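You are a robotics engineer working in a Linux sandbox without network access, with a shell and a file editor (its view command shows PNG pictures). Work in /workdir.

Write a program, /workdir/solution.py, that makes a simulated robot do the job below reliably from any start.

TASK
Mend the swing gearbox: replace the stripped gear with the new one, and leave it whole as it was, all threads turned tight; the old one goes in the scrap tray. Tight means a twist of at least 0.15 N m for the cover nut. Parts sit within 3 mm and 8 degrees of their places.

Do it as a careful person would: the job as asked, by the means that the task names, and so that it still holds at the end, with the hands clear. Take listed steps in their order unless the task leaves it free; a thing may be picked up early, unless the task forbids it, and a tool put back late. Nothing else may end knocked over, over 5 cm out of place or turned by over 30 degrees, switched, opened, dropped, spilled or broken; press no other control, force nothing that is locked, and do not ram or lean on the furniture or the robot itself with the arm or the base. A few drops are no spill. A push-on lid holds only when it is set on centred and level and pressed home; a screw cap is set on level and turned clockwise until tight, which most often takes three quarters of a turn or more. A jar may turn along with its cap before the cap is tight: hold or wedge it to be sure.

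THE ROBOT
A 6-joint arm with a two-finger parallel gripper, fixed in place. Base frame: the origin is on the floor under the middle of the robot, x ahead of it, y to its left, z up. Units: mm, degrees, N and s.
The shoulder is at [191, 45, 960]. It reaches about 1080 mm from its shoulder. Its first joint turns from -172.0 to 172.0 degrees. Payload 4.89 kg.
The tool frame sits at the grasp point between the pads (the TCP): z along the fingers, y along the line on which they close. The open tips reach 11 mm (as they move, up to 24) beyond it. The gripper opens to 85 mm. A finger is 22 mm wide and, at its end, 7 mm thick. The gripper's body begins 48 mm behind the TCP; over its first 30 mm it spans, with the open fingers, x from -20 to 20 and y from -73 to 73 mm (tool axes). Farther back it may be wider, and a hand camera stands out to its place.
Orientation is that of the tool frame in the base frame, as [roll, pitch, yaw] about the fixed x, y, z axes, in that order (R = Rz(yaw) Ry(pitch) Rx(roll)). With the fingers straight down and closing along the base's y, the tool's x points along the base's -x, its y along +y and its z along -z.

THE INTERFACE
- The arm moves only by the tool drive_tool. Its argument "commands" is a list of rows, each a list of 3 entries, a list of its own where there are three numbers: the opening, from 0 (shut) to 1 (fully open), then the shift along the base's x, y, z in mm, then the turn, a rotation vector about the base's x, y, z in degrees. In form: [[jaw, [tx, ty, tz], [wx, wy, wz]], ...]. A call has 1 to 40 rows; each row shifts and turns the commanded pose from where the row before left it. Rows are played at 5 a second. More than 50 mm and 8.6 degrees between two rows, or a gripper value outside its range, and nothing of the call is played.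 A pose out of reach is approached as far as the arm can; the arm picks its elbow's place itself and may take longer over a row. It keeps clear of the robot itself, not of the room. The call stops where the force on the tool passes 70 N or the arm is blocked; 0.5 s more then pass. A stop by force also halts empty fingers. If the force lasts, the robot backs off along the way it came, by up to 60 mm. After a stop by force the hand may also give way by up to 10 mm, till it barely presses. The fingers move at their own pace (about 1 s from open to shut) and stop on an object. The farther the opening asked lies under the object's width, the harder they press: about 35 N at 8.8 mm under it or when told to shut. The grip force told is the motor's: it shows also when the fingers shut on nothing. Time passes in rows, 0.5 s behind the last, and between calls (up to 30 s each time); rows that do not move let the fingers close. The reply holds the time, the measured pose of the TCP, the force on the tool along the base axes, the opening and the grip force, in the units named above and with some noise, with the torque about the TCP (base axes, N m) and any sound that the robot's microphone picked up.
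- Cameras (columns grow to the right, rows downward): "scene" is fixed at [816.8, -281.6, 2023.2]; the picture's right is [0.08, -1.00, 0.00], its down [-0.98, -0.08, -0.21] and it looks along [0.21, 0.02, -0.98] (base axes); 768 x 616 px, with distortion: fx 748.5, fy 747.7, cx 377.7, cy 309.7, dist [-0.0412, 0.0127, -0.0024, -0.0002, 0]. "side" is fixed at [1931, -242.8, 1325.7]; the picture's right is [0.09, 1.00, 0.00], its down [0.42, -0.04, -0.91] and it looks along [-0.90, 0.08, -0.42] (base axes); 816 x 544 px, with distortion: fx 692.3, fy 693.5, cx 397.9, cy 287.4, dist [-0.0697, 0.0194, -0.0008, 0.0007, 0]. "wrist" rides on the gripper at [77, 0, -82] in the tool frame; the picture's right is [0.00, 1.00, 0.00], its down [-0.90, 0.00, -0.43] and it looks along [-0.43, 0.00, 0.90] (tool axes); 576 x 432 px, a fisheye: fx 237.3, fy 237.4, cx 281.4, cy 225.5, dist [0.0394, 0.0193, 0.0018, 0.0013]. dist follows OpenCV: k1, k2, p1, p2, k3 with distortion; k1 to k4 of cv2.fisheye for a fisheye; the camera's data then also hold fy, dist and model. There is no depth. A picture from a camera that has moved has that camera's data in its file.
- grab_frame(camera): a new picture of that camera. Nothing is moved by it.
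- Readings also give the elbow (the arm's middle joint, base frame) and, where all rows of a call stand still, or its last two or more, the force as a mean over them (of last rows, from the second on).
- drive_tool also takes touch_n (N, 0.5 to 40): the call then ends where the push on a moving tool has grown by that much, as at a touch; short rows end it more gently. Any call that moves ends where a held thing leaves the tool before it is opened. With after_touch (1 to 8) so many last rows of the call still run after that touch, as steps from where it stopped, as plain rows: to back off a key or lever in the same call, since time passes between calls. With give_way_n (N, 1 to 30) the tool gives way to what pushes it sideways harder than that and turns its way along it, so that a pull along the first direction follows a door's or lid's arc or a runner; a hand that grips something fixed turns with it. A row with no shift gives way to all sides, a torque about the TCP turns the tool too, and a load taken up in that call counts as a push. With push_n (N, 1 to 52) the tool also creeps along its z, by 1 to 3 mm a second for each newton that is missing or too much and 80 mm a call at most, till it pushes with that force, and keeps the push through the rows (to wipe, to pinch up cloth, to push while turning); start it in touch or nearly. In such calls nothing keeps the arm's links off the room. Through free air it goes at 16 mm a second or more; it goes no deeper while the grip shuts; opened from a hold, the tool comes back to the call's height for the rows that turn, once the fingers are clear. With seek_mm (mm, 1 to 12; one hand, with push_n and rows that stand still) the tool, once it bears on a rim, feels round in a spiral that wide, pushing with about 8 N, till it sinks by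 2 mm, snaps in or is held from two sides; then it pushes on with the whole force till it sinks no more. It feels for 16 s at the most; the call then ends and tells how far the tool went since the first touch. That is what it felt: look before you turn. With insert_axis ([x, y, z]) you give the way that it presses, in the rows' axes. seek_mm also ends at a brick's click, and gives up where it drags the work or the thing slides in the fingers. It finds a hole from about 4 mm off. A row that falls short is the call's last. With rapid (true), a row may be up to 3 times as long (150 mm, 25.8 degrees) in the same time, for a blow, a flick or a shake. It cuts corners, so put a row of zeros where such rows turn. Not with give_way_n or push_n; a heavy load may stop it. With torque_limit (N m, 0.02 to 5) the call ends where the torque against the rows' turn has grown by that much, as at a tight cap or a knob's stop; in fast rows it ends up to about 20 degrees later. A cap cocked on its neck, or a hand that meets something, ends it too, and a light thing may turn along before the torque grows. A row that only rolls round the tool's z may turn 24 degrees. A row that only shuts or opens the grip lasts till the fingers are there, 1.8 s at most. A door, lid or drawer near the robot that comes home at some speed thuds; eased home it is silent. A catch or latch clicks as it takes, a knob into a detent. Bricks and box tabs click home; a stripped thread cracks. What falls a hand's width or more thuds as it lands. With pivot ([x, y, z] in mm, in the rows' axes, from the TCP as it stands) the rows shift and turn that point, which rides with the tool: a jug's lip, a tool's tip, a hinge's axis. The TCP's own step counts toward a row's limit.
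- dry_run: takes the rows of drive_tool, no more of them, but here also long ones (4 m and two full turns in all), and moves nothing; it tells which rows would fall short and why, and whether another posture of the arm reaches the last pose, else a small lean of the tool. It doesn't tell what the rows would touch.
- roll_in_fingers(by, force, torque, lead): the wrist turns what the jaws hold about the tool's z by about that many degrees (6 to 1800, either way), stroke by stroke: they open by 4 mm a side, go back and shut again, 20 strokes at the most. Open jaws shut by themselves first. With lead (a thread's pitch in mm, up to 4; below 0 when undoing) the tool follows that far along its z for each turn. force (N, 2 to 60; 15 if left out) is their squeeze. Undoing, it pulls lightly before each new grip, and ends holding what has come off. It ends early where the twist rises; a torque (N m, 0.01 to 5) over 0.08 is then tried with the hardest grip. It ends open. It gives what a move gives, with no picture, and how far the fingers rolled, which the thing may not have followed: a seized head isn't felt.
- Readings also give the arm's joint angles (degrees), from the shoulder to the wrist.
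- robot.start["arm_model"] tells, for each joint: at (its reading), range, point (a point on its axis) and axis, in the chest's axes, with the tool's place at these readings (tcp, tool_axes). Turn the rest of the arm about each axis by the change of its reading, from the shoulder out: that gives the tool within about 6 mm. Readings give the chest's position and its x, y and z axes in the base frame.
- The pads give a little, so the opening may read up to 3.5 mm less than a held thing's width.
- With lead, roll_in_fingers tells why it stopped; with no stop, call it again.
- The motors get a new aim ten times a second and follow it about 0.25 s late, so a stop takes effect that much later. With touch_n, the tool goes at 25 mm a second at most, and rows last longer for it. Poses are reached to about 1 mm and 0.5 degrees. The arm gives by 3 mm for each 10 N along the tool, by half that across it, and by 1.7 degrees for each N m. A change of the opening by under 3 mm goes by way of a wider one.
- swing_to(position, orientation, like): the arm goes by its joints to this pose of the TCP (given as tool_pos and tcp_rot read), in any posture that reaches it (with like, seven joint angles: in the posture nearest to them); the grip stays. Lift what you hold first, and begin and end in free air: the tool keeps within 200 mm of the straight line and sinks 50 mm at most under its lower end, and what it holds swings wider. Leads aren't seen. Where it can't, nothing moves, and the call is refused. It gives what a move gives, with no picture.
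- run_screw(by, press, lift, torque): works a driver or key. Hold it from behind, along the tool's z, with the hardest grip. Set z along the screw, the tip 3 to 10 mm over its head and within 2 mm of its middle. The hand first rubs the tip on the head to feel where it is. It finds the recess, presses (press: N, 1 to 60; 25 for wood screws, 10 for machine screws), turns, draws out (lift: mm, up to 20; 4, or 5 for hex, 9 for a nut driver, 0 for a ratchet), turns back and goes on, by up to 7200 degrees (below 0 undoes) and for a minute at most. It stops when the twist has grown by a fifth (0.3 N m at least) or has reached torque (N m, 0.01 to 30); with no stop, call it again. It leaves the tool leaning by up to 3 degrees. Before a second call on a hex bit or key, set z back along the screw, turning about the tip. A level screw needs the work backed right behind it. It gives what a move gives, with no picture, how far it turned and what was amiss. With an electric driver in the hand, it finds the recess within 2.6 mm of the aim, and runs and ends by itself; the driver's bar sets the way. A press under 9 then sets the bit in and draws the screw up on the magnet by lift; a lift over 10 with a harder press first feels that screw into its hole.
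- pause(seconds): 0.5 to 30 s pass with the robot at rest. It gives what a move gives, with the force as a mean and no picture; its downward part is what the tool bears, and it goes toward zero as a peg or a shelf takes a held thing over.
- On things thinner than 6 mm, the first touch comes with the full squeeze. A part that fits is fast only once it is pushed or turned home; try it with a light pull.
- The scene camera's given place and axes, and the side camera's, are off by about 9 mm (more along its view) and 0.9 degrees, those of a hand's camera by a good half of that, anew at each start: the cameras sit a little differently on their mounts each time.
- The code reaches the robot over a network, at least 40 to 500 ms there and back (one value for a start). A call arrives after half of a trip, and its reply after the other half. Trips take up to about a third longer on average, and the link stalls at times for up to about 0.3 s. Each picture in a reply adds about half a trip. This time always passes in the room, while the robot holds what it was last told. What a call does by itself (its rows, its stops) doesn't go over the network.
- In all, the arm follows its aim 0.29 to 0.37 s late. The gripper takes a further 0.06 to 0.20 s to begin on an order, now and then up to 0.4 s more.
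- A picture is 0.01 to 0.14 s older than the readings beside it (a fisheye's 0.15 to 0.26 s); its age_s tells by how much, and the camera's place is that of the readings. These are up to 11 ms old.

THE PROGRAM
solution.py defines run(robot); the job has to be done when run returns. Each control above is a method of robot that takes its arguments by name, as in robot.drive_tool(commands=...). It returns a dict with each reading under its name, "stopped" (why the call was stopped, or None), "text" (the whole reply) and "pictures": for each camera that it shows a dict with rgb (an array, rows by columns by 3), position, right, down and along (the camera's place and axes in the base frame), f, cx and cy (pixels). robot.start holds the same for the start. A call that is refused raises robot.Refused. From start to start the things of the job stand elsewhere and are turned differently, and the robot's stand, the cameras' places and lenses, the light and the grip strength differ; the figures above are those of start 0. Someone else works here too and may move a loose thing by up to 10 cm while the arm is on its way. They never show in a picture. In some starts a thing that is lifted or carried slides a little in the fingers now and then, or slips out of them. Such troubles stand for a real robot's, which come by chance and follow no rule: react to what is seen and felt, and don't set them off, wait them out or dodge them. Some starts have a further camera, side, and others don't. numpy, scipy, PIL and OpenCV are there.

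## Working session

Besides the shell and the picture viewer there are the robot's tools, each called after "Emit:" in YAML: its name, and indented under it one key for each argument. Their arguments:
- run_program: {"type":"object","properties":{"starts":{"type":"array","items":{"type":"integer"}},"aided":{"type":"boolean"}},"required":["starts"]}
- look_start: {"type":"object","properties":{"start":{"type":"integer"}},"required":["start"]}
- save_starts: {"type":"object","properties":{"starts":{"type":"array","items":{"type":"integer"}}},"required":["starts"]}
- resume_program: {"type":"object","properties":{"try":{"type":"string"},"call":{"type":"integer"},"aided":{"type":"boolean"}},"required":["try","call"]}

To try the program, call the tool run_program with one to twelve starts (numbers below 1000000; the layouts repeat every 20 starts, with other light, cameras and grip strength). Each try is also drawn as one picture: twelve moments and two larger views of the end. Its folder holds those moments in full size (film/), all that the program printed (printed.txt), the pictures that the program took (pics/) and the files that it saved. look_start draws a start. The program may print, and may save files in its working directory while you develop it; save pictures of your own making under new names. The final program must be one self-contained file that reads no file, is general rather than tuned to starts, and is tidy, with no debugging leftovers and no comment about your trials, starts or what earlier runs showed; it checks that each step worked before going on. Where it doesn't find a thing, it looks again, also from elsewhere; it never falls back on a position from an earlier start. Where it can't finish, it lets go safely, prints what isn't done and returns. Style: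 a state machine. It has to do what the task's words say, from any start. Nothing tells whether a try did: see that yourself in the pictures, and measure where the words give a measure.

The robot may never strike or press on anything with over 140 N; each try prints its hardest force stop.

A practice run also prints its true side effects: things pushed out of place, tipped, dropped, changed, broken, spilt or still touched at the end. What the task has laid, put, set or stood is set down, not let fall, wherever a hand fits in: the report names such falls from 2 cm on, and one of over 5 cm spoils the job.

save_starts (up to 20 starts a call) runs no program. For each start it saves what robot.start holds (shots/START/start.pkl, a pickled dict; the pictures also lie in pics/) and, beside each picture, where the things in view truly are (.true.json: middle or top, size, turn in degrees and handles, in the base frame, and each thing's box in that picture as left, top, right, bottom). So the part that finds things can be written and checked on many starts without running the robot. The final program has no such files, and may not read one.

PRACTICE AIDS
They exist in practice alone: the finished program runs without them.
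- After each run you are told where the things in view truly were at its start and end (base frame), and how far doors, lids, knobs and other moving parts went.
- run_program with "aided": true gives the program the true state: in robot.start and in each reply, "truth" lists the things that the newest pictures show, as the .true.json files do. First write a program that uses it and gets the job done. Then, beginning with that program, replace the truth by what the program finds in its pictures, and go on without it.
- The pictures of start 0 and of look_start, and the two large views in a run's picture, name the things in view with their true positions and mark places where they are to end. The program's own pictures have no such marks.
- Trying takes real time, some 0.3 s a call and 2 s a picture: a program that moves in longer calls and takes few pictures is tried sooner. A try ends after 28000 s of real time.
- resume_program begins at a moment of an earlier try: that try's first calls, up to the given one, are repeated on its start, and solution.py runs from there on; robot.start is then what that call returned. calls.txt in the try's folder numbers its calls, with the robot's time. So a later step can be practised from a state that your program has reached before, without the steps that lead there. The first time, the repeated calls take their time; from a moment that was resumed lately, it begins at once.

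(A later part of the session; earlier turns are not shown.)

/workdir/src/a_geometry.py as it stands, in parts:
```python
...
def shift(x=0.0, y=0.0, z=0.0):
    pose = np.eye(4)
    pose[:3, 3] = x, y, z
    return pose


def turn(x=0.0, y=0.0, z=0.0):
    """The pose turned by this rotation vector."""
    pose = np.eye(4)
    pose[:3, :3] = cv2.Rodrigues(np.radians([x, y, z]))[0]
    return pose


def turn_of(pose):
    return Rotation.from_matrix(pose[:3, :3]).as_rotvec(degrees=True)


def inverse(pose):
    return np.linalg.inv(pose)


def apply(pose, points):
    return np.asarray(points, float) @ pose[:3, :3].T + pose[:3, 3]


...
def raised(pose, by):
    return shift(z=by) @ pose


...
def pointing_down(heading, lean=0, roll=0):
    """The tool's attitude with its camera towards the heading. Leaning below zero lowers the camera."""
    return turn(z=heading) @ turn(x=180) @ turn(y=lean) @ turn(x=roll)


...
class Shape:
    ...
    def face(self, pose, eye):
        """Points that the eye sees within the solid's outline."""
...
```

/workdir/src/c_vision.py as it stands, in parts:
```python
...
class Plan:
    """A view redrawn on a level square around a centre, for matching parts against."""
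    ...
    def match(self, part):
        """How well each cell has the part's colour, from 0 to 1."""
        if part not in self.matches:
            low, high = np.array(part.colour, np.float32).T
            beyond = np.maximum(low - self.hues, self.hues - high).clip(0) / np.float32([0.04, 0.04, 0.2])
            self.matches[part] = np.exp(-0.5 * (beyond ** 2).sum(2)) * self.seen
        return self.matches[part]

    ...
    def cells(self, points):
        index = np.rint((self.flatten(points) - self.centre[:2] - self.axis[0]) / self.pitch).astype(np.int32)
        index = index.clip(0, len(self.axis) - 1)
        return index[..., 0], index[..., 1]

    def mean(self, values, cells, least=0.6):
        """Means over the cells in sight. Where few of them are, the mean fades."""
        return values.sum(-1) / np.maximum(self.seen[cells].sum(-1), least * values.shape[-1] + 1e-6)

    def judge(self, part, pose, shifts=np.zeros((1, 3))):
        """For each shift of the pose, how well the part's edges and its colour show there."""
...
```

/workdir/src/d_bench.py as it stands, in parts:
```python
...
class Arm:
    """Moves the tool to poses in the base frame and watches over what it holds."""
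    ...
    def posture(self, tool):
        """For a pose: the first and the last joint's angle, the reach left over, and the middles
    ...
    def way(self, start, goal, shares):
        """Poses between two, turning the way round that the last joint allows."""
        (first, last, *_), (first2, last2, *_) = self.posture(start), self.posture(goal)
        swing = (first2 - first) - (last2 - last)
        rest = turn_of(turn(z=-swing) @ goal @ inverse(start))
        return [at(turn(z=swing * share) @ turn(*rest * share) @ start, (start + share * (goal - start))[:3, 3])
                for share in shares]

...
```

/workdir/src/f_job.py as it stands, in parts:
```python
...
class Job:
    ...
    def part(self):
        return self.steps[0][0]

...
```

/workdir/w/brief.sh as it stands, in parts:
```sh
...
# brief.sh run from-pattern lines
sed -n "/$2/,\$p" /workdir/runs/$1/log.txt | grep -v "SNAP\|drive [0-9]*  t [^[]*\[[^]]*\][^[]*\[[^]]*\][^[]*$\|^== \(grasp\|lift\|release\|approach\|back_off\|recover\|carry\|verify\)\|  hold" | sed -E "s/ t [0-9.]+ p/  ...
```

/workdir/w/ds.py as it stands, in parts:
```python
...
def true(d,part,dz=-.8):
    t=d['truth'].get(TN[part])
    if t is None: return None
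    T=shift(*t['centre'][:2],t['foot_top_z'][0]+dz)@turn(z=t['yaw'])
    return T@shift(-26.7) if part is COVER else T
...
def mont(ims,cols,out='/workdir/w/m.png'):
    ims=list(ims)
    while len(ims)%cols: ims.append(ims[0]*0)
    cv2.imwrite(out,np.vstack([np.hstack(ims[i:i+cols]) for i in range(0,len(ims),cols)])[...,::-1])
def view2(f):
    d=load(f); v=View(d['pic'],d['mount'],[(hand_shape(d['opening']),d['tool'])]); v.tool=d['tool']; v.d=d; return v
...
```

```bash
cd /workdir; cat > w/pr.py <<E
def show(tag,r):
    ex=[l[:150] for l in r['text'].split('\n') if l.split(':')[0] not in ('time','tool_pos','tcp_rot','force','wrist_torque','opening','grasp_force','joint angles','elbow','chest position','chest axes',"joints allow a turn about the tool's z of",'mean force')]
    print(tag,r['time'],r['tool_pos'][2],'j7',r['joint angles'][-1],'T',r['wrist_torque'][2],'op',r['opening'],r['grasp_force'],ex); return r
S=[[0,0,0],[0,0,0]]
E
cat w/pr.py > solution.py; cat >> solution.py <<E
def run(robot):
    show('undo',robot.roll_in_fingers(by=-200,force=30,lead=-1))
    show('roll60',robot.roll_in_fingers(by=720,force=60,lead=1,torque=0.22))
    show('roll60 again',robot.roll_in_fingers(by=360,force=60,lead=1,torque=0.22))
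    for lim,step in ((.15,2),(.2,2),(.25,2),(.2,5),(.25,5),(.3,5),(.35,8)):
        show('open',robot.drive_tool(commands=[[.5,*S]]))
        robot.drive_tool(commands=[[0,*S]])
        show(f'cw {lim} {step}',robot.drive_tool(commands=[[0,[0,0,0],[0,0,-step]]]*(30//step),torque_limit=lim))
    show('undo',robot.roll_in_fingers(by=-200,force=60,lead=-1,torque=1))
E
```

```text
(no output)
```

Emit:
resume_program:
  try: "028_start35"
  call: 42

```text
start 35: the program ran to its end; ended at 254 s after 25 calls; force stops 0; side effects: none; picture: runs/032_start35/film.png
truly, at the start (base frame, mm): new gear middle [894.0, -224.0, 774.0], turned 123.0 degrees; gearbox cover middle [863.0, -106.0, 828.0], turned 45.0 degrees; cover nut middle [893.0, -75.0, 837.0], turned 45.0 degrees; swing knob middle [844.0, -125.0, 855.0], turned 45.0 degrees; scrap top [988.0, -16.0, 764.0], turned 48.0 degrees; insulating tape middle [636.0, -28.0, 769.0], turned -135.0 degrees; woven basket middle [655.0, 158.0, 809.0], turned -135.0 degrees; cream fan top cover middle [438.0, 181.0, 817.0], turned -65.0 degrees; cream fan stator middle [438.0, 181.0, 837.0], turned -65.0 degrees; cream fan bottom cover middle [438.0, 181.0, 778.0], turned -65.0 degrees; wire brush middle [845.0, 46.0, 780.0], turned -138.0 degrees
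truly, at the end (base frame, mm): new gear middle [894.0, -224.0, 774.0], turned 123.0 degrees; clutch spindle middle [844.0, -125.0, 829.0], turned 45.0 degrees; gearbox cover middle [863.0, -106.0, 828.0], turned 45.0 degrees; cover nut middle [893.0, -75.0, 837.0], turned 24.0 degrees; swing knob middle [844.0, -273.0, 771.0], turned 90.0 degrees; scrap top [988.0, -16.0, 764.0], turned 48.0 degrees; wire brush middle [845.0, 46.0, 780.0], turned -138.0 degrees; scrap tray middle [988.0, -16.0, 771.0], turned 48.0 degrees; paint brush middle [827.0, 120.0, 768.0], turned -127.0 degrees; insulating tape middle [636.0, -28.0, 769.0], turned -135.0 degrees; woven basket middle [655.0, 158.0, 809.0], turned -135.0 degrees; tare key middle [1052.0, 280.0, 781.0], slid to -0.0 (shut 0.0, open 2.0); fan canopy middle [906.0, 320.0, 785.0], turned -135.0 degrees; steel mesh middle [764.0, 297.0, 762.0], turned -135.0 degrees; gearbox leaflet middle [1239.0, 194.0, 892.0], turned 44.0 degrees
truly, parts that move: tare key slides from 0 (shut) to 2 (open) mm: -0 at the start, -0 to -0 on the way, -0 at the end
undo 130.3 864.3 j7 -79.3 T -0.03 op 36.0 0.1 ['fingers rolled: -200.0', 'strokes: 3']
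roll60 175.0 863.8 j7 7.5 T 0.01 op 36.5 0.0 ['fingers rolled: 438.0', 'strokes: 5', 'stopped: the twist at the wrist rose to the torque asked for']
roll60 again 206.1 863.4 j7 9.9 T -0.01 op 35.9 0.2 ['fingers rolled: 180.0', 'strokes: 4', 'stopped: the twist at the wrist rose to the torque asked for']
open 207.4 863.4 j7 9.9 T 0.05 op 42.5 0.1 []
cw 0.15 2 209.9 863.5 j7 10.1 T -0.02 op 23.1 21.4 ['stopped in row 2: the torque grew by the amount asked; the commanded pose is now the measured one']
open 211.3 863.5 j7 10.0 T 0.02 op 42.3 0.1 []
cw 0.2 2 214.2 863.5 j7 10.7 T -0.01 op 23.2 21.3 ['stopped in row 3: the torque grew by the amount asked; the commanded pose is now the measured one']
open 215.6 863.5 j7 10.6 T -0.01 op 42.3 0.0 []
cw 0.25 2 221.5 863.5 j7 40.3 T 0.2 op 23.3 21.6 []
open 223.0 863.5 j7 40.8 T 0.01 op 42.3 0.0 []
cw 0.2 5 226.2 863.5 j7 43.0 T -0.06 op 23.7 21.6 ['stopped in row 3: the torque grew by the amount asked; the commanded pose is now the measured one']
open 227.7 863.6 j7 42.6 T -0.02 op 42.3 0.1 []
cw 0.25 5 231.8 863.6 j7 72.4 T 0.24 op 23.2 22.1 []
open 233.3 863.6 j7 72.7 T -0.01 op 42.4 0.1 []
cw 0.3 5 237.4 863.6 j7 102.4 T 0.19 op 23.2 21.2 []
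open 238.9 863.6 j7 102.8 T -0.01 op 42.2 0.1 []
cw 0.35 8 242.4 863.6 j7 126.5 T 0.07 op 23.3 22.3 []
undo 254.3 863.6 j7 -73.3 T -0.02 op 35.6 0.1 ['fingers rolled: -200.0', 'strokes: 2']
```

```bash
cd /workdir; cat w/pr.py > solution.py; cat >> solution.py <<E
def run(robot):
    def yaw():
        t=robot.grab_frame(camera='wrist')['truth']
        t=t.get('things') if isinstance(t,dict) else t
        return [x['yaw'] for x in t if x['name']=='cover nut']
    print(yaw())
    for lim in .08,.12,.16,.2:
        robot.drive_tool(commands=[[0,*S]])
        r=robot.drive_tool(commands=[[0,[0,0,0],[0,0,1]]]*10,torque_limit=lim); print('undo',lim,bool(r['stopped']),r['joint angles'][-1],yaw())
        robot.drive_tool(commands=[[.5,*S]])
    robot.drive_tool(commands=[[0,*S]])
    robot.drive_tool(commands=[[0,[0,0,0],[0,0,5]]]*10); print(yaw())
    for lim in .06,.09,.12,.15,.15,.18,.18,.21:
        robot.drive_tool(commands=[[.5,*S]]); robot.drive_tool(commands=[[0,*S]])
        r=robot.drive_tool(commands=[[0,[0,0,0],[0,0,-2]]]*40,torque_limit=lim); print('on',lim,bool(r['stopped']),r['joint angles'][-1],yaw())
E
```

```text
(no output)
```

Emit:
resume_program:
  try: "028_start35"
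  call: 42
  aided: true

```text
start 35: the program ran to its end; ended at 191 s after 52 calls; force stops 0; side effects: gb nut is still touched; picture: runs/033_start35/film.png
truly, at the start (base frame, mm): new gear middle [894.0, -224.0, 774.0], turned 123.0 degrees; gearbox cover middle [863.0, -106.0, 828.0], turned 45.0 degrees; cover nut middle [893.0, -75.0, 837.0], turned 45.0 degrees; swing knob middle [844.0, -125.0, 855.0], turned 45.0 degrees; scrap top [988.0, -16.0, 764.0], turned 48.0 degrees; insulating tape middle [636.0, -28.0, 769.0], turned -135.0 degrees; woven basket middle [655.0, 158.0, 809.0], turned -135.0 degrees; cream fan top cover middle [438.0, 181.0, 817.0], turned -65.0 degrees; cream fan stator middle [438.0, 181.0, 837.0], turned -65.0 degrees; cream fan bottom cover middle [438.0, 181.0, 778.0], turned -65.0 degrees; wire brush middle [845.0, 46.0, 780.0], turned -138.0 degrees
truly, at the end (base frame, mm): new gear middle [894.0, -224.0, 774.0], turned 123.0 degrees; clutch spindle middle [844.0, -125.0, 829.0], turned 45.0 degrees; gearbox cover middle [863.0, -106.0, 828.0], turned 45.0 degrees; cover nut middle [893.0, -75.0, 837.0], turned 30.0 degrees; swing knob middle [844.0, -273.0, 771.0], turned 90.0 degrees; scrap top [988.0, -16.0, 764.0], turned 48.0 degrees; wire brush middle [845.0, 46.0, 780.0], turned -138.0 degrees; scrap tray middle [988.0, -16.0, 771.0], turned 48.0 degrees; paint brush middle [827.0, 120.0, 768.0], turned -127.0 degrees; insulating tape middle [636.0, -28.0, 769.0], turned -135.0 degrees; woven basket middle [655.0, 158.0, 809.0], turned -135.0 degrees; tare key middle [1052.0, 280.0, 781.0], slid to -0.0 (shut 0.0, open 2.0); fan canopy middle [906.0, 320.0, 785.0], turned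 -135.0 degrees; steel mesh middle [764.0, 297.0, 762.0], turned -135.0 degrees; gearbox leaflet middle [1239.0, 194.0, 892.0], turned 44.0 degrees
truly, parts that move: tare key slides from 0 (shut) to 2 (open) mm: -0 at the start, -0 to -0 on the way, -0 at the end
[45.0]
undo 0.08 False -69.3 [55.0]
undo 0.12 False -79.5 [65.0]
undo 0.16 False -89.5 [75.0]
undo 0.2 False -99.4 [85.0]
[135.0]
on 0.06 False -69.4 [55.0]
on 0.09 True -55.7 [41.0]
on 0.12 True -52.0 [38.0]
on 0.15 True -34.4 [35.0]
on 0.15 True -33.1 [34.0]
on 0.18 True -31.5 [33.0]
on 0.18 True -30.3 [31.0]
on 0.21 True -27.4 [30.0]
```

```bash
cd /workdir/w; cat > t22.py <<E
from ds import *
def hues(v,part,T):
    p=Plan(v,apply(T,part.shape.middle),part.shape.radius+50)
    c=p.cells(part.shape.face(T,v.eye)); ok=p.seen[c]
    if ok.mean()<.5: return None
    h=p.hues[c][ok]; return np.percentile(h,[25,75],axis=0).T.ravel(), p.match(part)[c][ok].mean(), p.judge(part,T)[0]
if __name__=='__main__':
  for f in sorted(glob.glob('/workdir/runs/029_start21/snap*'))[-26:]:
    v=view2(f); T=true(v.d,COVER); r=hues(v,COVER,T)
    if r: print(f[-22:],r[0],'%.2f %.2f'%r[1:], v.d['held'])
  fs=sorted(glob.glob('/workdir/runs/029_start21/snap*verify*'))
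  mont([view2(f).rgb for f in (fs[2],fs[3])],2)
E
python t22.py
```

```text
rt21/snap_023_lift.pkl [ 0.03  0.04  0.12  0.14 -0.19 -0.1 ] 0.97 0.75 58
t21/snap_024_carry.pkl [-0.    0.    0.    0.05 -0.02 -0.  ] 0.21 -0.02 58
/snap_025_set_down.pkl [ 0.    0.    0.05  0.11 -0.04 -0.02] 0.62 0.83 58
21/snap_026_verify.pkl [-0.  0. -0.  0. -0.  0.] 0.04 0.08 0
21/snap_027_verify.pkl [-0.  0. -0.  0. -0.  0.] 0.07 0.38 0
21/snap_028_verify.pkl [ 0.    0.01  0.    0.01 -0.    0.  ] 0.09 0.42 0
21/snap_029_verify.pkl [0.04 0.04 0.02 0.07 0.03 0.06] 0.32 0.59 0
21/snap_030_verify.pkl [ 0.    0.   -0.    0.01 -0.01  0.  ] 0.13 0.34 0
21/snap_031_verify.pkl [ 0.    0.    0.    0.08 -0.55  0.  ] 0.27 0.52 0
21/snap_032_verify.pkl [ 0.02  0.04 -0.01  0.02 -0.45  0.03] 0.18 0.07 0
21/snap_034_verify.pkl [ 0.03  0.04  0.    0.08 -0.61  0.01] 0.32 0.12 0
21/snap_036_verify.pkl [ 0.01  0.02  0.    0.06 -0.19  0.01] 0.27 0.47 0
21/snap_040_verify.pkl [ 0.03  0.04  0.    0.08 -0.48  0.01] 0.32 0.22 0
21/snap_041_verify.pkl [-0.  0. -0.  0. -0.  0.] 0.07 0.40 0
21/snap_042_verify.pkl [-0.  0. -0.  0. -0.  0.] 0.07 0.27 0
21/snap_043_verify.pkl [-0.    0.   -0.    0.02 -0.26 -0.  ] 0.15 0.21 0
21/snap_046_verify.pkl [-0.06  0.02 -0.08  0.06 -0.63 -0.12] 0.19 -0.05 0
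21/snap_047_verify.pkl [ 0.    0.01  0.    0.   -0.01  0.  ] 0.16 0.38 0
21/snap_048_verify.pkl [ 0.04  0.04  0.02  0.07 -0.22  0.05] 0.28 0.40 0
```

View /workdir/w/m.png

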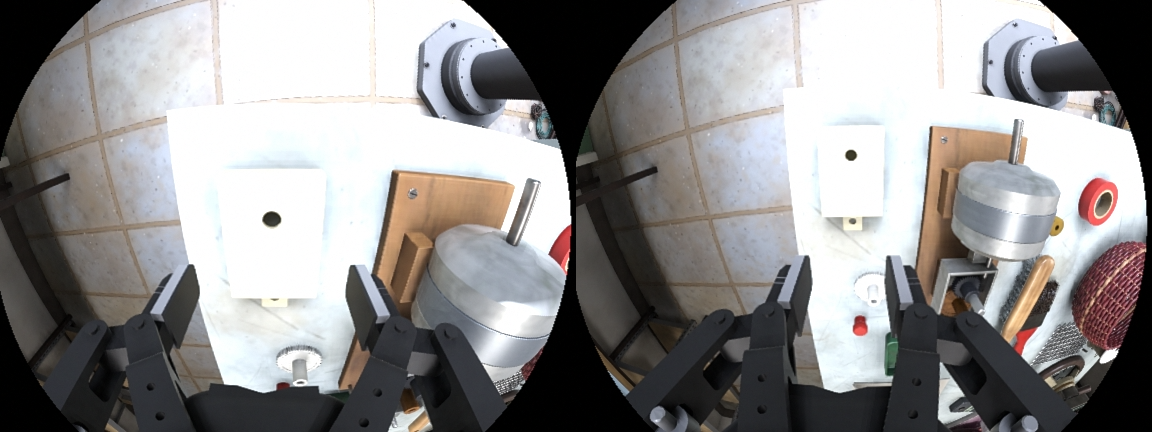

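```bash
cd /workdir/w; python - <<E
import cv2,glob,numpy as np
for d in sorted(glob.glob('/workdir/runs/02[5-9]_*')):
    fs=sorted(glob.glob(d+'/pics/*wrist.png'))[8::4]
    a=np.array([cv2.imread(f)[60:300,120:460].reshape(-1,3)[::7] for f in fs])
    print(d[14:],np.percentile(a,99.5,axis=(0,1))[::-1],'clipped share max %.2f mean %.2f'%((a.min(2)>245).mean(1).max(),(a.min(2)>245).mean()))
E
grep -nE "sight|again|rescue|!!|SNAP" ../runs/027_start1/log.txt | grep -B1 -E "sight|again|rescue|!!" | grep -v '^--' | cut -c1-130 | sed -n 1,75p
```

```text
025_start13 [247. 248. 241.] clipped share max 0.00 mean 0.00
026_start15 [255. 255. 255.] clipped share max 0.42 mean 0.11
026_start2 [255. 255. 255.] clipped share max 0.25 mean 0.08
026_start4 [255. 255. 255.] clipped share max 0.37 mean 0.16
026_start9 [255. 255. 255.] clipped share max 0.51 mean 0.14
027_start1 [255. 255. 255.] clipped share max 0.17 mean 0.02
027_start3 [255. 255. 255.] clipped share max 0.43 mean 0.04
027_start5 [228. 230. 230.] clipped share max 0.00 mean 0.00
028_start21 [255. 255. 255.] clipped share max 0.43 mean 0.24
028_start23 [255. 255. 251.] clipped share max 0.10 mean 0.02
028_start26 [255. 254. 244.] clipped share max 0.05 mean 0.00
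028_start27 [254. 254. 253.] clipped share max 0.00 mean 0.00
028_start28 [255. 255. 255.] clipped share max 0.35 mean 0.04
028_start35 [254. 253. 248.] clipped share max 0.06 mean 0.00
029_start21 [255. 255. 255.] clipped share max 0.52 mean 0.26
029_start35 [255. 255. 255.] clipped share max 0.22 mean 0.02
22:    20 SNAP 9
23:  sight scrap tray 0.78 [179.4 -25.1   0. ] tilt 0.0 err [ 0.4 -0.1 -1.4] truetilt 0
24:  sight new gear 0.71 [ 42.5 -89.5   0. ] tilt 0.0 err [ 0.1 -0.6 -0.8] truetilt 0
27:    22 SNAP 10
28:  again knob 1.01 [-0.  0. 84.] tilt 0.0 err [-0.2 -0.3 -0.9] truetilt 0
51:    36 SNAP 14
52:  again knob 1.03 [ 103.3 -103.9    0. ] tilt 0.0 err [-0.5  0.1 -0.9] truetilt 0
53:!! The knob is on the bench.
57:    39 SNAP 15
58:  again cover nut 0.94 [69.5  0.  64. ] tilt 0.0 err [-0.  -0.1 -1.1] truetilt 0
71:    48 SNAP 16
72:  again cover nut 0.96 [69.5  0.  64. ] tilt 0.0 err [-0.  -0.1 -3.1] truetilt 0
85:    57 SNAP 17
86:  again cover nut 0.92 [69.5  0.  68.6] tilt 0.0 err [-0.  -0.1 -0.5] truetilt 0
97:    65 SNAP 18
102:!! DROP cover nut lean 50
105:!! The cover nut slipped.
112:    75 SNAP 20
113:  sight cover nut 0.83 [-21.1 129.8  25.7] tilt 180.0 err [-0.6 -0.7 -1.1] truetilt 180
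114:  rescue (array([-16.3, 130.5,  39.2]), 'lean 15', 'in part', array([ -4.8,   0.7, -13.5]), 13.6, (np.float64(65.0), np.float6
117:    78 SNAP 21
118:  again cover nut -0.17 [-10.6 123.6  25.7] tilt 180.0 err [ 9.9 -6.9 -1.1] truetilt 180
119:!! The cover nut is not where it was.
124:    82 SNAP 23
125:  sight cover nut 0.68 [-21.4 129.8  25.7] tilt 180.0 err [-0.8 -0.8 -1.1] truetilt 180
126:  rescue (array([-16.6, 130.4,  39.2]), 'lean 15', 'in part', array([ -4.8,   0.7, -13.5]), 13.6, (np.float64(65.0), np.float6
129:    85 SNAP 24
130:  again cover nut -0.20 [-20.9 129.7  25.7] tilt 180.0 err [-0.4 -0.8 -1.1] truetilt 180
131:!! The cover nut is not where it was.
136:    89 SNAP 26
137:  sight cover nut 0.55 [-21.4 129.7  25.7] tilt 180.0 err [-0.9 -0.8 -1.1] truetilt 180
138:  rescue (array([-16.6, 129.7,  39.2]), 'lean 15', 'in part', array([ -4.8,  -0. , -13.5]), 13.6, (np.float64(65.0), np.float6
141:    92 SNAP 27
142:  again cover nut -0.09 [-21.  129.3  25.7] tilt 180.0 err [-0.5 -1.2 -1.1] truetilt 180
143:!! The cover nut is not where it was.
148:    96 SNAP 29
149:  sight cover nut 0.54 [-26.1 129.3   0. ] tilt 0.0 err [-5.6 -1.2 -1.1] truetilt 180
151:    98 SNAP 30
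152:  again cover nut 0.71 [-27.5 128.1   0. ] tilt 0.0 err [-7.  -2.4 -1.1] truetilt 180
157:!! The fingers missed the cover nut.
165:    107 SNAP 32
166:  sight cover nut 0.43 [ -3.1 131.7   6.7] tilt 74.0 err [ 5.1  0.3 -3.6] truetilt 180 (old)
170:    111 SNAP 34
171:  sight cover nut 0.38 [-21.3 129.8  25.7] tilt 180.0 err [-0.8 -0.7 -1.1] truetilt 180 (old)
175:    115 SNAP 36
176:  sight cover nut 0.04 [ 27.8 135.6   6.7] tilt 74.0 err [40.7 -4.6 -3.6] truetilt 180 (old)
180:    119 SNAP 38
181:  sight cover nut 0.80 [-20.9 129.6   0. ] tilt 0.0 err [-0.4 -0.9 -1.1] truetilt 180 (old)
183:    121 SNAP 39
184:  again cover nut 0.77 [-26.9 129.8   0. ] tilt 0.0 err [-6.4 -0.7 -1.1] truetilt 180 (old)
187:    123 SNAP 40
188:  again cover nut 0.75 [-27.7 129.8   0. ] tilt 0.0 err [-7.2 -0.7 -1.1] truetilt 180 (old)
193:!! The fingers missed the cover nut.
201:    132 SNAP 42
202:  sight cover nut 0.43 [202.  116.9   6.7] tilt 74.0 err [210.1 -13.6  -3.6] truetilt 180 (old)
206:    136 SNAP 44
207:  sight cover nut 0.27 [262.6 126.1  11.6] tilt 90.0 err [281.8 -17.2  -2.3] truetilt 180 (old)
211:    140 SNAP 46
212:  sight cover nut 0.04 [ 16.3 140.2   6.7] tilt 74.0 err [39.1 -2.5 -3.6] truetilt 180 (old)
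216:    144 SNAP 48
217:  sight cover nut 0.85 [-21.2 129.1   0. ] tilt 0.0 err [-0.7 -1.5 -1.1] truetilt 180 (old)
219:    146 SNAP 49
220:  again cover nut 0.73 [-26.4 126.1   0. ] tilt 0.0 err [-5.8 -4.4 -1.1] truetilt 180 (old)
223:    148 SNAP 50
224:  again cover nut 0.66 [-27.  126.2   0. ] tilt 0.0 err [-6.4 -4.4 -1.1] truetilt 180 (old)
229:!! The fingers missed the cover nut.
237:    157 SNAP 52
238:  sight cover nut 0.43 [191.4 101.2   6.7] tilt 74.0 err [214.1 -17.1  -3.6] truetilt 180 (old)
242:    161 SNAP 54
243:  sight cover nut 0.28 [254.  124.7  11.6] tilt 90.0 err [273.5 -18.6  -2.3] truetilt 180 (old)
247:    165 SNAP 56
248:  sight cover nut 0.03 [-78.8 -46.6  14.7] tilt 74.0 err [ -58.7 -164.8    4.3] truetilt 180 (old)
252:    169 SNAP 58
253:  sight cover nut 0.84 [-21.2 128.9   0. ] tilt 0.0 err [-0.7 -1.6 -1.1] truetilt 180 (old)
255:    171 SNAP 59
```

```bash
cd /workdir/w; python - <<E
from ds import *
R='/workdir/runs/027_start1/'
fs=[glob.glob(R+f'snap_{n:03d}*')[0] for n in (19,20,21,30)]
mont([view2(f).rgb for f in fs],2)
E
grep -nE "sight|again|rescue|!!|seek" ../runs/027_start3/log.txt | cut -c1-190 | grep -i "knob\|seek" | tail -30
```

```text
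28:  again knob 0.97 [ 0.  0. 84.] tilt 0.0 err [-0.5 -0.1 -0.5] truetilt 0
40:!! DROP knob natural 0.28
43:!! The knob slipped.
51:  sight knob 0.60 [-41.9 -53.3   0. ] tilt 0.0 err [-4.4 -1.4 -2.5] truetilt 113
64:  sight knob 0.90 [-51.2 -61.2   0. ] tilt 0.0 err [-1.7  0.7 -0.5] truetilt 180
67:  again knob 0.37 [-51.1 -60.9   0. ] tilt 0.0 err [-1.6  1.  -0.5] truetilt 180
68:!! The knob is not where it was.
75:  sight knob 0.84 [-49.4 -61.8  22. ] tilt 180.0 err [ 0.1  0.1 -0.5] truetilt 180
79:  again knob 1.06 [-50.1 -61.8  22. ] tilt 180.0 err [-0.6  0.1 -0.5] truetilt 180
105:  sight knob 0.69 [ -75.7 -122.     0. ] tilt 0.0 err [-3.2 -0.1 -2.5] truetilt 126
106:!! The knob is on the bench.
316:    200 drive 3 {'push_n': 8, 'seek_mm': 4, 'insert_axis': [0, 0, -1]} t 610.7 p [28.7  0.5 81.5] h -179/0 F [1.7, -1.8, -0.7] op 13.5 j7 -71.9 ['the tool went since the first touch: [0.
462:  again knob 0.79 [ -73.5 -122.1    0. ] tilt 0.0 err [-1.  -0.2 -2.5] truetilt 126
483:    302 drive 3 {'push_n': 12, 'seek_mm': 4, 'insert_axis': [0, 0, -1]} t 924.0 p [  6.3  -1.2 116.4] h 180/0 F [2.3, 0.7, 1.5] op 19.9 j7 -73.0 ['the tool went since the first touch: [5
491:  again knob 0.28 [ 0.  0. 98.] tilt 0.0 err [-22.5  -0.1  20.5] truetilt 180
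492:!! The knob is not where it was.
497:  sight knob 0.75 [22.5  0.  98.7] tilt 180.0 err [-0.1 -0.1 -0.9] truetilt 180
502:  again knob 0.72 [22.8  0.1 98.7] tilt 180.0 err [ 0.3 -0.  -0.9] truetilt 180
529:!! The knob cannot stand there.
553:  sight knob 0.86 [-49.5 145.9  22. ] tilt 180.0 err [-1.1 -0.2 -0.5] truetilt 180
557:  again knob 0.58 [-49.5 146.1  22. ] tilt 180.0 err [-1.  -0.1 -0.5] truetilt 180
611:!! Not done: the knob at its seat.
```

View /workdir/w/m.png

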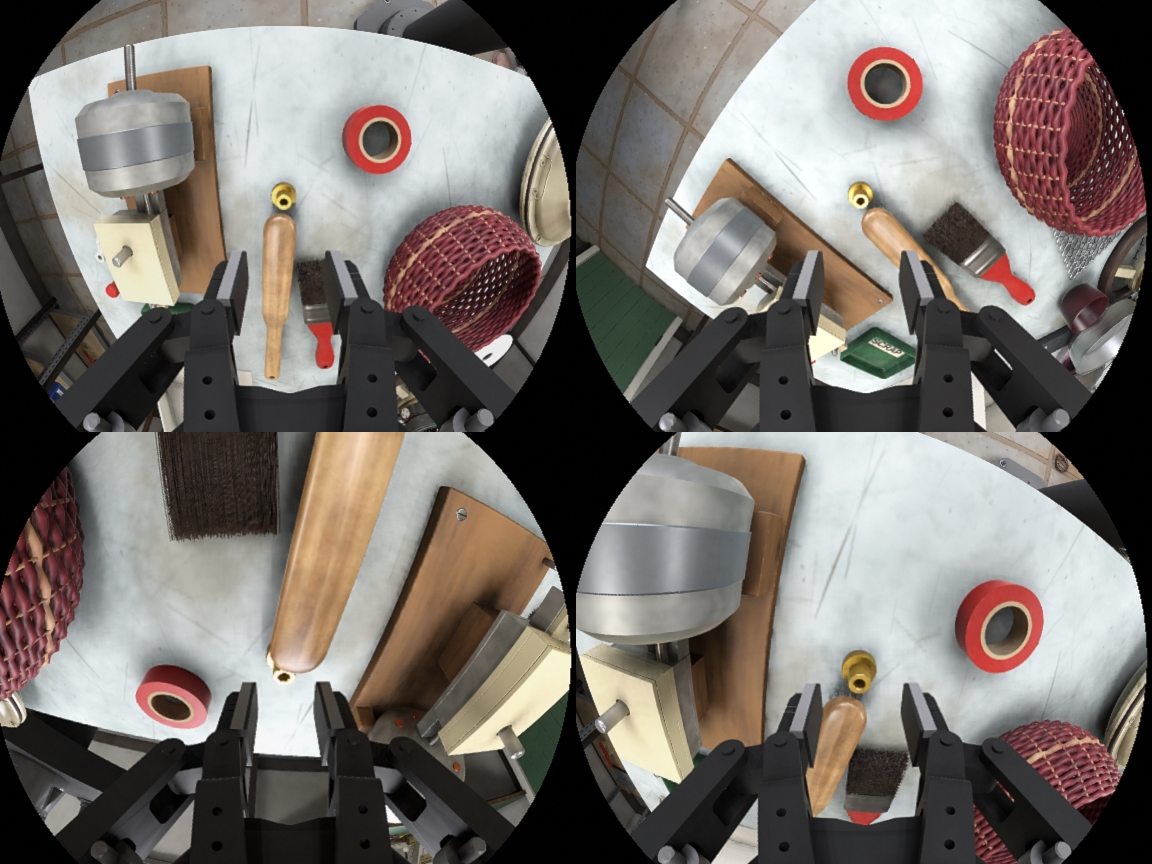

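```bash
cd /workdir; for r in 025_start13 026_start2 026_start4 026_start9 029_start35 027_start5; do sed -n '/== insert knob/,/== release/p' runs/$r/log.txt | grep -v SNAP | sed -E 's/ j7 \S+//; s/ t [0-9.]+//; s/ h \S+//' | cut -c1-260 | tail -5 | head -4; echo; done; grep -h -o "stopped[^']*" runs/02[5-9]*/log.txt | sed -E 's/[0-9.]+/N/g' | sort | uniq -c
```

```text
    305 drive 2  p [  0.7  -0.4 129.3] F [-0.8, 0.3, 0.0] op 19.6 
    306 drive 13 {'touch_n': 3} p [  1.   -0.9 113.1] F [-0.4, -1.3, 0.2] op 19.6 ['heard: snap', 'stopped in row 13: the force on the tool changed by as much as was asked; the commanded pose no']
    307 drive 3 {'push_n': 12} p [  1.   -1.2 113. ] F [-3.3, 0.5, 12.5] op 19.6 
  hold 0.55 [0.6 0.  0.5] [ 0.5 -0.9 84.1] tilt 0.5 err [ 0.1 -0.1 -0.8] truetilt 1

    260 drive 2  p [  0.8   1.3 126.3] F [0.3, 0.6, -0.3] op 19.8 
    261 drive 12 {'touch_n': 3} p [  0.    0.1 112.1] F [-0.1, 0.0, 0.7] op 19.8 ['heard: snap', 'stopped in row 12: the force on the tool changed by as much as was asked; the commanded pose no']
    262 drive 3 {'push_n': 12} p [  0.    0.3 112. ] F [-0.9, -0.6, 12.6] op 19.8 
  hold 0.61 [ 0.4  0.  -0.2] [-0.4  0.3 83.8] tilt 0.1 err [ 0.3  0.5 -0.6] truetilt 0

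    245 drive 2  p [  0.1  -0.4 127.4] F [-0.1, 0.1, -0.5] op 19.5 
    246 drive 12 {'touch_n': 3} p [ -0.5  -0.5 113.2] F [0.1, -0.3, 0.5] op 19.5 ['heard: snap', 'stopped in row 12: the force on the tool changed by as much as was asked; the commanded pose no']
    247 drive 3 {'push_n': 12} p [ -0.3  -0.7 113.1] F [-2.8, 0.3, 14.3] op 19.5 
  hold 0.63 [-0.5  0.   0.6] [ 0.1 -0.8 84.1] tilt 0.2 err [-0.3 -0.1 -0.8] truetilt 0

    255 drive 2  p [  0.8  -0.6 127.6] F [-0.2, 0.8, -0.2] op 19.6 
    256 drive 12 {'touch_n': 3} p [ -0.2  -0.4 112.6] F [0.4, 0.8, 1.0] op 19.6 ['heard: snap', 'stopped in row 12: the force on the tool changed by as much as was asked; the commanded pose no']
    257 drive 3 {'push_n': 12} p [ -0.4  -0.4 112.5] F [-0.7, 1.9, 12.2] op 19.6 
  hold 0.58 [-0.1  0.   1.1] [-0.3 -0.4 83. ] tilt 0.1 err [ 0.3  0.3 -1.4] truetilt 0

    304 drive 2  p [  0.1   0.3 126. ] F [0.1, 0.5, 0.6] op 19.8 
    305 drive 12 {'touch_n': 3} p [ -0.4   0.  112.4] F [0.2, -0.2, 1.6] op 19.8 ['heard: snap', 'stopped in row 12: the force on the tool changed by as much as was asked; the commanded pose no']
    306 drive 3 {'push_n': 12} p [  0.2  -0.8 112. ] F [-1.6, -0.8, 12.9] op 19.8 
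  hold [-0.   0.  -0.4] [ 0.4 -0.9 84. ] tilt 0.4 err [-1.  -0.2 -0.5] truetilt 1

    434 drive 2  p [  0.5  -0.2 126.7] F [-0.5, 0.2, 0.2] op 19.6 
    435 drive 12 {'touch_n': 3} p [  0.1  -0.3 120.4] F [0.0, -0.3, -0.6] op 19.6 ['stopped in row 7: the force on the tool changed by as much as was asked; the commanded pose now']
    436 drive 3 {'push_n': 12} p [ -0.4  -0.5 111.7] F [-3.7, -0.1, 12.9] op 19.6 ['heard: snap']
  hold [-0.5  0.  -1.2] [ 0.1 -0.4 84.5] tilt 0.1 err [-0.   0.5 -0.4] truetilt 0

      6 stopped in row N: it sank and bears again, or is held from two sides; the commanded pose is now
     80 stopped in row N: the force on the tool changed by as much as was asked; the commanded pose no
     22 stopped in row N: the force on the tool changed by as much as was asked; the commanded pose now
      3 stopped in row N: the held thing left the tool; the commanded pose is now the measured one
     10 stopped: it has come off its thread and is still held
      7 stopped: the twist at the wrist rose to the torque asked for
```

```bash
cd /workdir; cat src/a_geometry.py src/b_parts.py src/c_vision.py src/d_bench.py > solution.py; cat >> solution.py <<E
def run(robot):
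    arm=Arm(robot); first=True; out=[]
    for bearing in (-50,):
      for lean in (0,30,65):
        for head in (0,60,120,180,240,300):
          row=''
          for r in (520,480,440,400,360,320,280):
            T=turn(z=bearing)@shift(r,0,800)@pointing_down(head,lean)
            if abs(arm.posture(T)[1])>165: row+='  j7   '; continue
            hi=raised(T,150)
            poses=arm.way(arm.pose,hi,np.linspace(0,1,12))+[T]
            rows=[[1,(b-a)[:3,3].tolist(),turn_of(b@inverse(a)).tolist()] for a,b in zip(poses,poses[1:])]
            rep=robot.dry_run(commands=rows)
            if first: print({k:v for k,v in rep.items()}); first=False
            t=rep['text']; J=arm.posture(T)
            bad='body' in t or 'short' in t and 'no row' not in t.lower()
            if t not in out: out.append(t)
            row+=' %s%3.0f/%3.0f'%('X' if 'body' in t else '?' if bad else ' ',np.linalg.norm(J[3][:,:2],axis=1).min(),J[2])
          print(lean,head,row)
    for t in out[:4]: print(t[:400])
E
```

```text
(no output)
```

Emit:
run_program:
  starts: [3]
  aided: true

```text
start 3: the program ran to its end; ended at 14 s after 126 calls; force stops 0; side effects: none; picture: runs/034_start3/film.png
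truly, at the start (base frame, mm): new gear middle [346.0, -638.0, 774.0], turned 161.0 degrees; gearbox cover middle [386.0, -535.0, 828.0], turned 0.0 degrees; cover nut middle [428.0, -535.0, 837.0], turned 0.0 degrees; swing knob middle [359.0, -535.0, 855.0], turned 0.0 degrees; scrap top [537.0, -560.0, 764.0], turned 3.0 degrees; insulating tape middle [280.0, -320.0, 769.0], turned 180.0 degrees; wire brush middle [480.0, -415.0, 780.0], turned 177.0 degrees
truly, at the end (base frame, mm): new gear middle [346.0, -638.0, 774.0], turned 161.0 degrees; gearbox cover middle [386.0, -535.0, 828.0], turned 0.0 degrees; cover nut middle [428.0, -535.0, 837.0], turned 0.0 degrees; swing knob middle [359.0, -535.0, 855.0], turned 0.0 degrees; scrap top [537.0, -560.0, 764.0], turned 3.0 degrees; insulating tape middle [280.0, -320.0, 769.0], turned 180.0 degrees; wire brush middle [480.0, -415.0, 780.0], turned 177.0 degrees
oot_top_z': [824.0, 850.0]}, {'name': 'swing knob', 'centre': [359.0, -535.0, 855.0], 'size': [20.0, 20.0, 23.0], 'yaw': 0.0, 'tilt': 0, 'foot_top_z': [844.0, 867.0]}, {'name': 'scrap', 'top': [537.0, -560.0, 764.0], 'size': [94.0, 74.0], 'yaw': 3.0}, {'name': 'insulating tape', 'centre': [280.0, -320.0, 769.0], 'size': [62.0, 62.0, 19.0], 'yaw': 180.0, 'tilt': 0, 'foot_top_z': [760.0, 779.0]}, {'name': 'wire brush', 'centre': [480.0, -415.0, 780.0], 'size': [266.0, 30.0, 40.0], 'yaw': 177.0, 'tilt': 0, 'foot_top_z': [760.0, 800.0], 'handles': [[556.0, -419.0, 793.0]]}], 'pictures': {}}
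0 0   388/443  345/484  301/524  257/565  212/605  166/645 X118/683
0 60   388/443  345/484  301/524  257/565  212/605  166/645 X118/683
0 120   388/443  345/484  301/524  257/565  212/605  166/645 X118/683
0 180   388/443  345/484  301/524  257/565  212/605  166/645 X118/683
0 240   388/443  345/484  301/524  257/565  212/605  166/645 X118/683
0 300   388/443  345/484  301/524  257/565  212/605  166/645 X118/683
30 0   267/569  221/612  173/657 X124/704 X 75/753 X 59/787 X155/697
30 60   335/485  293/523  251/560  209/595  166/629  124/659 X 83/684
30 120   472/351  430/389  389/427  348/464  306/501  263/538 X221/573
30 180   528/306  486/346  443/387  401/427  358/468  314/508  269/549
30 240   465/381  424/421  382/462  340/503  297/544  254/586 X211/628
30 300   343/507  301/549  259/591  216/634 X172/677 X127/723 X 83/772
65 0  X187/589 X132/629 X 71/671 X 83/725 X133/738 X101/731 X 61/717
65 60   334/478  300/507 X268/535 X236/560 X204/585 X174/607 X146/627
65 120   585/240  546/277  507/314  468/351  429/387  390/422 X351/457
65 180   674/170  632/211  590/252  548/293  506/334  463/376  420/418
65 240   567/291  528/330  488/370  449/410  410/449  370/489 X331/528
65 300   348/485  309/522  270/557 X231/591 X193/622 X155/650 X119/673
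every row is in reach
would fall short: row 12 (row 12: the arm would meet the robot's body; short by 26.0 mm and 0.0 degrees; another posture of the arm reaches the last pose)
would fall short: row 12 (row 12: the arm would meet the robot's body; short by 24.0 mm and 0.0 degrees; no clear posture reaches the last pose from here; it does with the tool turned by [15.0, 3.0, 0.0] degrees about the base axes)
would fall short: row 12 (row 12: the arm would meet the robot's body; short by 24.0 mm and 0.0 degrees; no clear posture reaches the last pose from here; it does with the tool turned by [5.0, 14.0, 0.0] degrees about the base axes)
```

```bash
cd /workdir; cat w/pr.py > solution.py; cat >> solution.py <<E
def run(robot):
    def yaw():
        t=robot.grab_frame(camera='wrist')['truth']
        return [x['yaw'] for x in t if x['name']=='cover nut']
    print(robot.start['grasp_force'],yaw())
    for by,tq in ((150,.18),(230,.18),(310,.2),(190,.2),(270,.25)):
        r=robot.roll_in_fingers(by=-by,force=60,lead=-1); print('undo',r['stopped'],yaw())
        r=robot.roll_in_fingers(by=720,force=60,lead=1,torque=tq); print('on',tq,r['stopped'],yaw(),[l for l in r['text'].split('\n') if 'heard' in l])
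    robot.drive_tool(commands=[[0,*S]])
    show('slip',robot.drive_tool(commands=[[0,[0,0,0],[0,0,-3]]]*15)); print(yaw())
E
```

```text
(no output)
```

Emit:
resume_program:
  try: "028_start35"
  call: 42
  aided: true

```text
start 35: the program ran to its end; ended at 418 s after 24 calls; force stops 0; side effects: gb nut is still touched; picture: runs/035_start35/film.png
truly, at the start (base frame, mm): new gear middle [894.0, -224.0, 774.0], turned 123.0 degrees; gearbox cover middle [863.0, -106.0, 828.0], turned 45.0 degrees; cover nut middle [893.0, -75.0, 837.0], turned 45.0 degrees; swing knob middle [844.0, -125.0, 855.0], turned 45.0 degrees; scrap top [988.0, -16.0, 764.0], turned 48.0 degrees; insulating tape middle [636.0, -28.0, 769.0], turned -135.0 degrees; woven basket middle [655.0, 158.0, 809.0], turned -135.0 degrees; cream fan top cover middle [438.0, 181.0, 817.0], turned -65.0 degrees; cream fan stator middle [438.0, 181.0, 837.0], turned -65.0 degrees; cream fan bottom cover middle [438.0, 181.0, 778.0], turned -65.0 degrees; wire brush middle [845.0, 46.0, 780.0], turned -138.0 degrees
truly, at the end (base frame, mm): new gear middle [894.0, -224.0, 774.0], turned 123.0 degrees; clutch spindle middle [844.0, -125.0, 829.0], turned 45.0 degrees; gearbox cover middle [863.0, -106.0, 828.0], turned 45.0 degrees; cover nut middle [893.0, -75.0, 837.0], turned 27.0 degrees; swing knob middle [844.0, -273.0, 771.0], turned 90.0 degrees; scrap top [988.0, -16.0, 764.0], turned 48.0 degrees; wire brush middle [845.0, 46.0, 780.0], turned -138.0 degrees; scrap tray middle [988.0, -16.0, 771.0], turned 48.0 degrees; paint brush middle [827.0, 120.0, 768.0], turned -127.0 degrees; insulating tape middle [636.0, -28.0, 769.0], turned -135.0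 degrees; woven basket middle [655.0, 158.0, 809.0], turned -135.0 degrees; tare key middle [1052.0, 280.0, 781.0], slid to -0.0 (shut 0.0, open 2.0); fan canopy middle [906.0, 320.0, 785.0], turned -135.0 degrees; steel mesh middle [764.0, 297.0, 762.0], turned -135.0 degrees; gearbox leaflet middle [1239.0, 194.0, 892.0], turned 44.0 degrees
truly, parts that move: tare key slides from 0 (shut) to 2 (open) mm: -0 at the start, -0 to -0 on the way, -0 at the end
21.5 [45.0]
undo None [-165.0]
on 0.18 the twist at the wrist rose to the torque asked for [27.0] []
undo None [-107.0]
on 0.18 the twist at the wrist rose to the torque asked for [27.0] []
undo None [-27.0]
on 0.2 the twist at the wrist rose to the torque asked for [27.0] []
undo None [-147.0]
on 0.2 the twist at the wrist rose to the torque asked for [27.0] []
undo None [-66.0]
on 0.25 the twist at the wrist rose to the torque asked for [29.0] []
slip 417.2 865.8 j7 49.5 T 0.15 op 23.5 21.2 []
[27.0]
```

```bash
cd /workdir; for s in 21 23 26 27 28; do grep -m1 roll runs/028_start$s/calls.txt; done
```

```text
43 167.4 s roll_in_fingers
43 175.0 s roll_in_fingers
43 169.5 s roll_in_fingers
43 164.8 s roll_in_fingers
43 167.2 s roll_in_fingers
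```

Emit:
resume_program:
  try: "028_start27"
  call: 42
  aided: true

```text
start 27: the program ran to its end; ended at 430 s after 24 calls; force stops 0; side effects: gb nut is still touched; picture: runs/036_start27/film.png
truly, at the start (base frame, mm): new gear middle [843.0, -148.0, 774.0], turned -19.0 degrees; clutch spindle middle [703.0, -125.0, 829.0], turned 45.0 degrees; gearbox cover middle [722.0, -106.0, 828.0], turned 45.0 degrees; cover nut middle [752.0, -76.0, 837.0], turned 45.0 degrees; swing knob middle [703.0, -125.0, 855.0], turned 45.0 degrees; scrap top [846.0, -16.0, 764.0], turned 48.0 degrees; insulating tape middle [495.0, -28.0, 769.0], turned -135.0 degrees; wire brush middle [704.0, 46.0, 780.0], turned -138.0 degrees; woven basket middle [514.0, 158.0, 809.0], turned -135.0 degrees; paint brush middle [686.0, 120.0, 768.0], turned -127.0 degrees; scrap tray middle [846.0, -16.0, 771.0], turned 48.0 degrees; cream fan top cover middle [297.0, 181.0, 817.0], turned -65.0 degrees
truly, at the end (base frame, mm): new gear middle [843.0, -148.0, 774.0], turned -19.0 degrees; clutch spindle middle [702.0, -125.0, 829.0], turned 45.0 degrees; gearbox cover middle [722.0, -106.0, 828.0], turned 45.0 degrees; cover nut middle [752.0, -76.0, 837.0], turned 22.0 degrees; swing knob middle [692.0, -283.0, 771.0], turned 75.0 degrees; scrap top [846.0, -16.0, 764.0], turned 48.0 degrees; wire brush middle [704.0, 46.0, 780.0], turned -138.0 degrees; scrap tray middle [846.0, -16.0, 771.0], turned 48.0 degrees; paint brush middle [686.0, 120.0, 768.0], turned -127.0 degrees; insulating tape middle [495.0, -28.0, 769.0], turned -135.0 degrees; woven basket middle [514.0, 158.0, 809.0], turned -135.0 degrees; tare key middle [911.0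, 280.0, 781.0], slid to -0.0 (shut 0.0, open 2.0); fan canopy middle [765.0, 320.0, 785.0], turned -135.0 degrees; steel mesh middle [622.0, 297.0, 762.0], turned -135.0 degrees; gearbox leaflet middle [1066.0, 195.0, 892.0], turned 43.0 degrees
truly, parts that move: tare key slides from 0 (shut) to 2 (open) mm: -0 at the start, -0 to -0 on the way, -0 at the end
21.9 [45.0]
undo None [-165.0]
on 0.18 the twist at the wrist rose to the torque asked for [26.0] []
undo None [-107.0]
on 0.18 the twist at the wrist rose to the torque asked for [25.0] []
undo None [-28.0]
on 0.2 the twist at the wrist rose to the torque asked for [27.0] []
undo None [-147.0]
on 0.2 the twist at the wrist rose to the torque asked for [24.0] []
undo None [-72.0]
on 0.25 None [22.0] []
slip 430.1 864.3 j7 60.8 T 0.06 op 23.3 22.2 []
[22.0]
```

Emit:
resume_program:
  try: "028_start28"
  call: 42
  aided: true

```text
start 28: the program ran to its end; ended at 378 s after 24 calls; force stops 0; side effects: gb nut is still touched; picture: runs/037_start28/film.png
truly, at the start (base frame, mm): new gear middle [740.0, 243.0, 774.0], turned -168.0 degrees; gearbox cover middle [635.0, 385.0, 828.0], turned 90.0 degrees; cover nut middle [635.0, 428.0, 837.0], turned 90.0 degrees; swing knob middle [635.0, 358.0, 855.0], turned 90.0 degrees; scrap top [660.0, 537.0, 764.0], turned 93.0 degrees; insulating tape middle [420.0, 280.0, 769.0], turned -90.0 degrees; wire brush middle [515.0, 480.0, 780.0], turned -93.0 degrees
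truly, at the end (base frame, mm): new gear middle [740.0, 243.0, 774.0], turned -168.0 degrees; clutch spindle middle [635.0, 358.0, 829.0], turned 90.0 degrees; gearbox cover middle [635.0, 385.0, 828.0], turned 90.0 degrees; cover nut middle [635.0, 428.0, 837.0], turned 65.0 degrees; swing knob middle [756.0, 477.0, 771.0], turned 90.0 degrees; scrap top [660.0, 537.0, 764.0], turned 93.0 degrees; wire brush middle [515.0, 480.0, 780.0], turned -93.0 degrees; scrap tray middle [660.0, 537.0, 771.0], turned 93.0 degrees; paint brush middle [450.0, 520.0, 768.0], turned -82.0 degrees; insulating tape middle [420.0, 280.0, 769.0], turned -90.0 degrees; woven basket middle [302.0, 425.0, 809.0], turned -90.0 degrees; tare key middle [496.0, 792.0, 781.0], slid to -0.0 (shut 0.0, open 2.0); fan canopy middle [365.0, 717.0, 785.0], turned -90.0 degrees; gearbox leaflet middle [670.0, 829.0, 892.0], turned 91.0 degrees; steel mesh middle [280.0, 600.0, 762.0], turned -90.0 degrees
truly, parts that move: tare key slides from 0 (shut) to 2 (open) mm: -0 at the start, -0 to -0 on the way, -0 at the end
27.6 [90.0]
undo None [-120.0]
on 0.18 the twist at the wrist rose to the torque asked for [68.0] []
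undo None [-63.0]
on 0.18 the twist at the wrist rose to the torque asked for [70.0] []
undo None [20.0]
on 0.2 the twist at the wrist rose to the torque asked for [70.0] []
undo None [-100.0]
on 0.2 the twist at the wrist rose to the torque asked for [68.0] []
undo None [-24.0]
on 0.25 the twist at the wrist rose to the torque asked for [66.0] []
slip 377.3 864.1 j7 21.7 T 0.17 op 23.5 27.8 []
[65.0]
```

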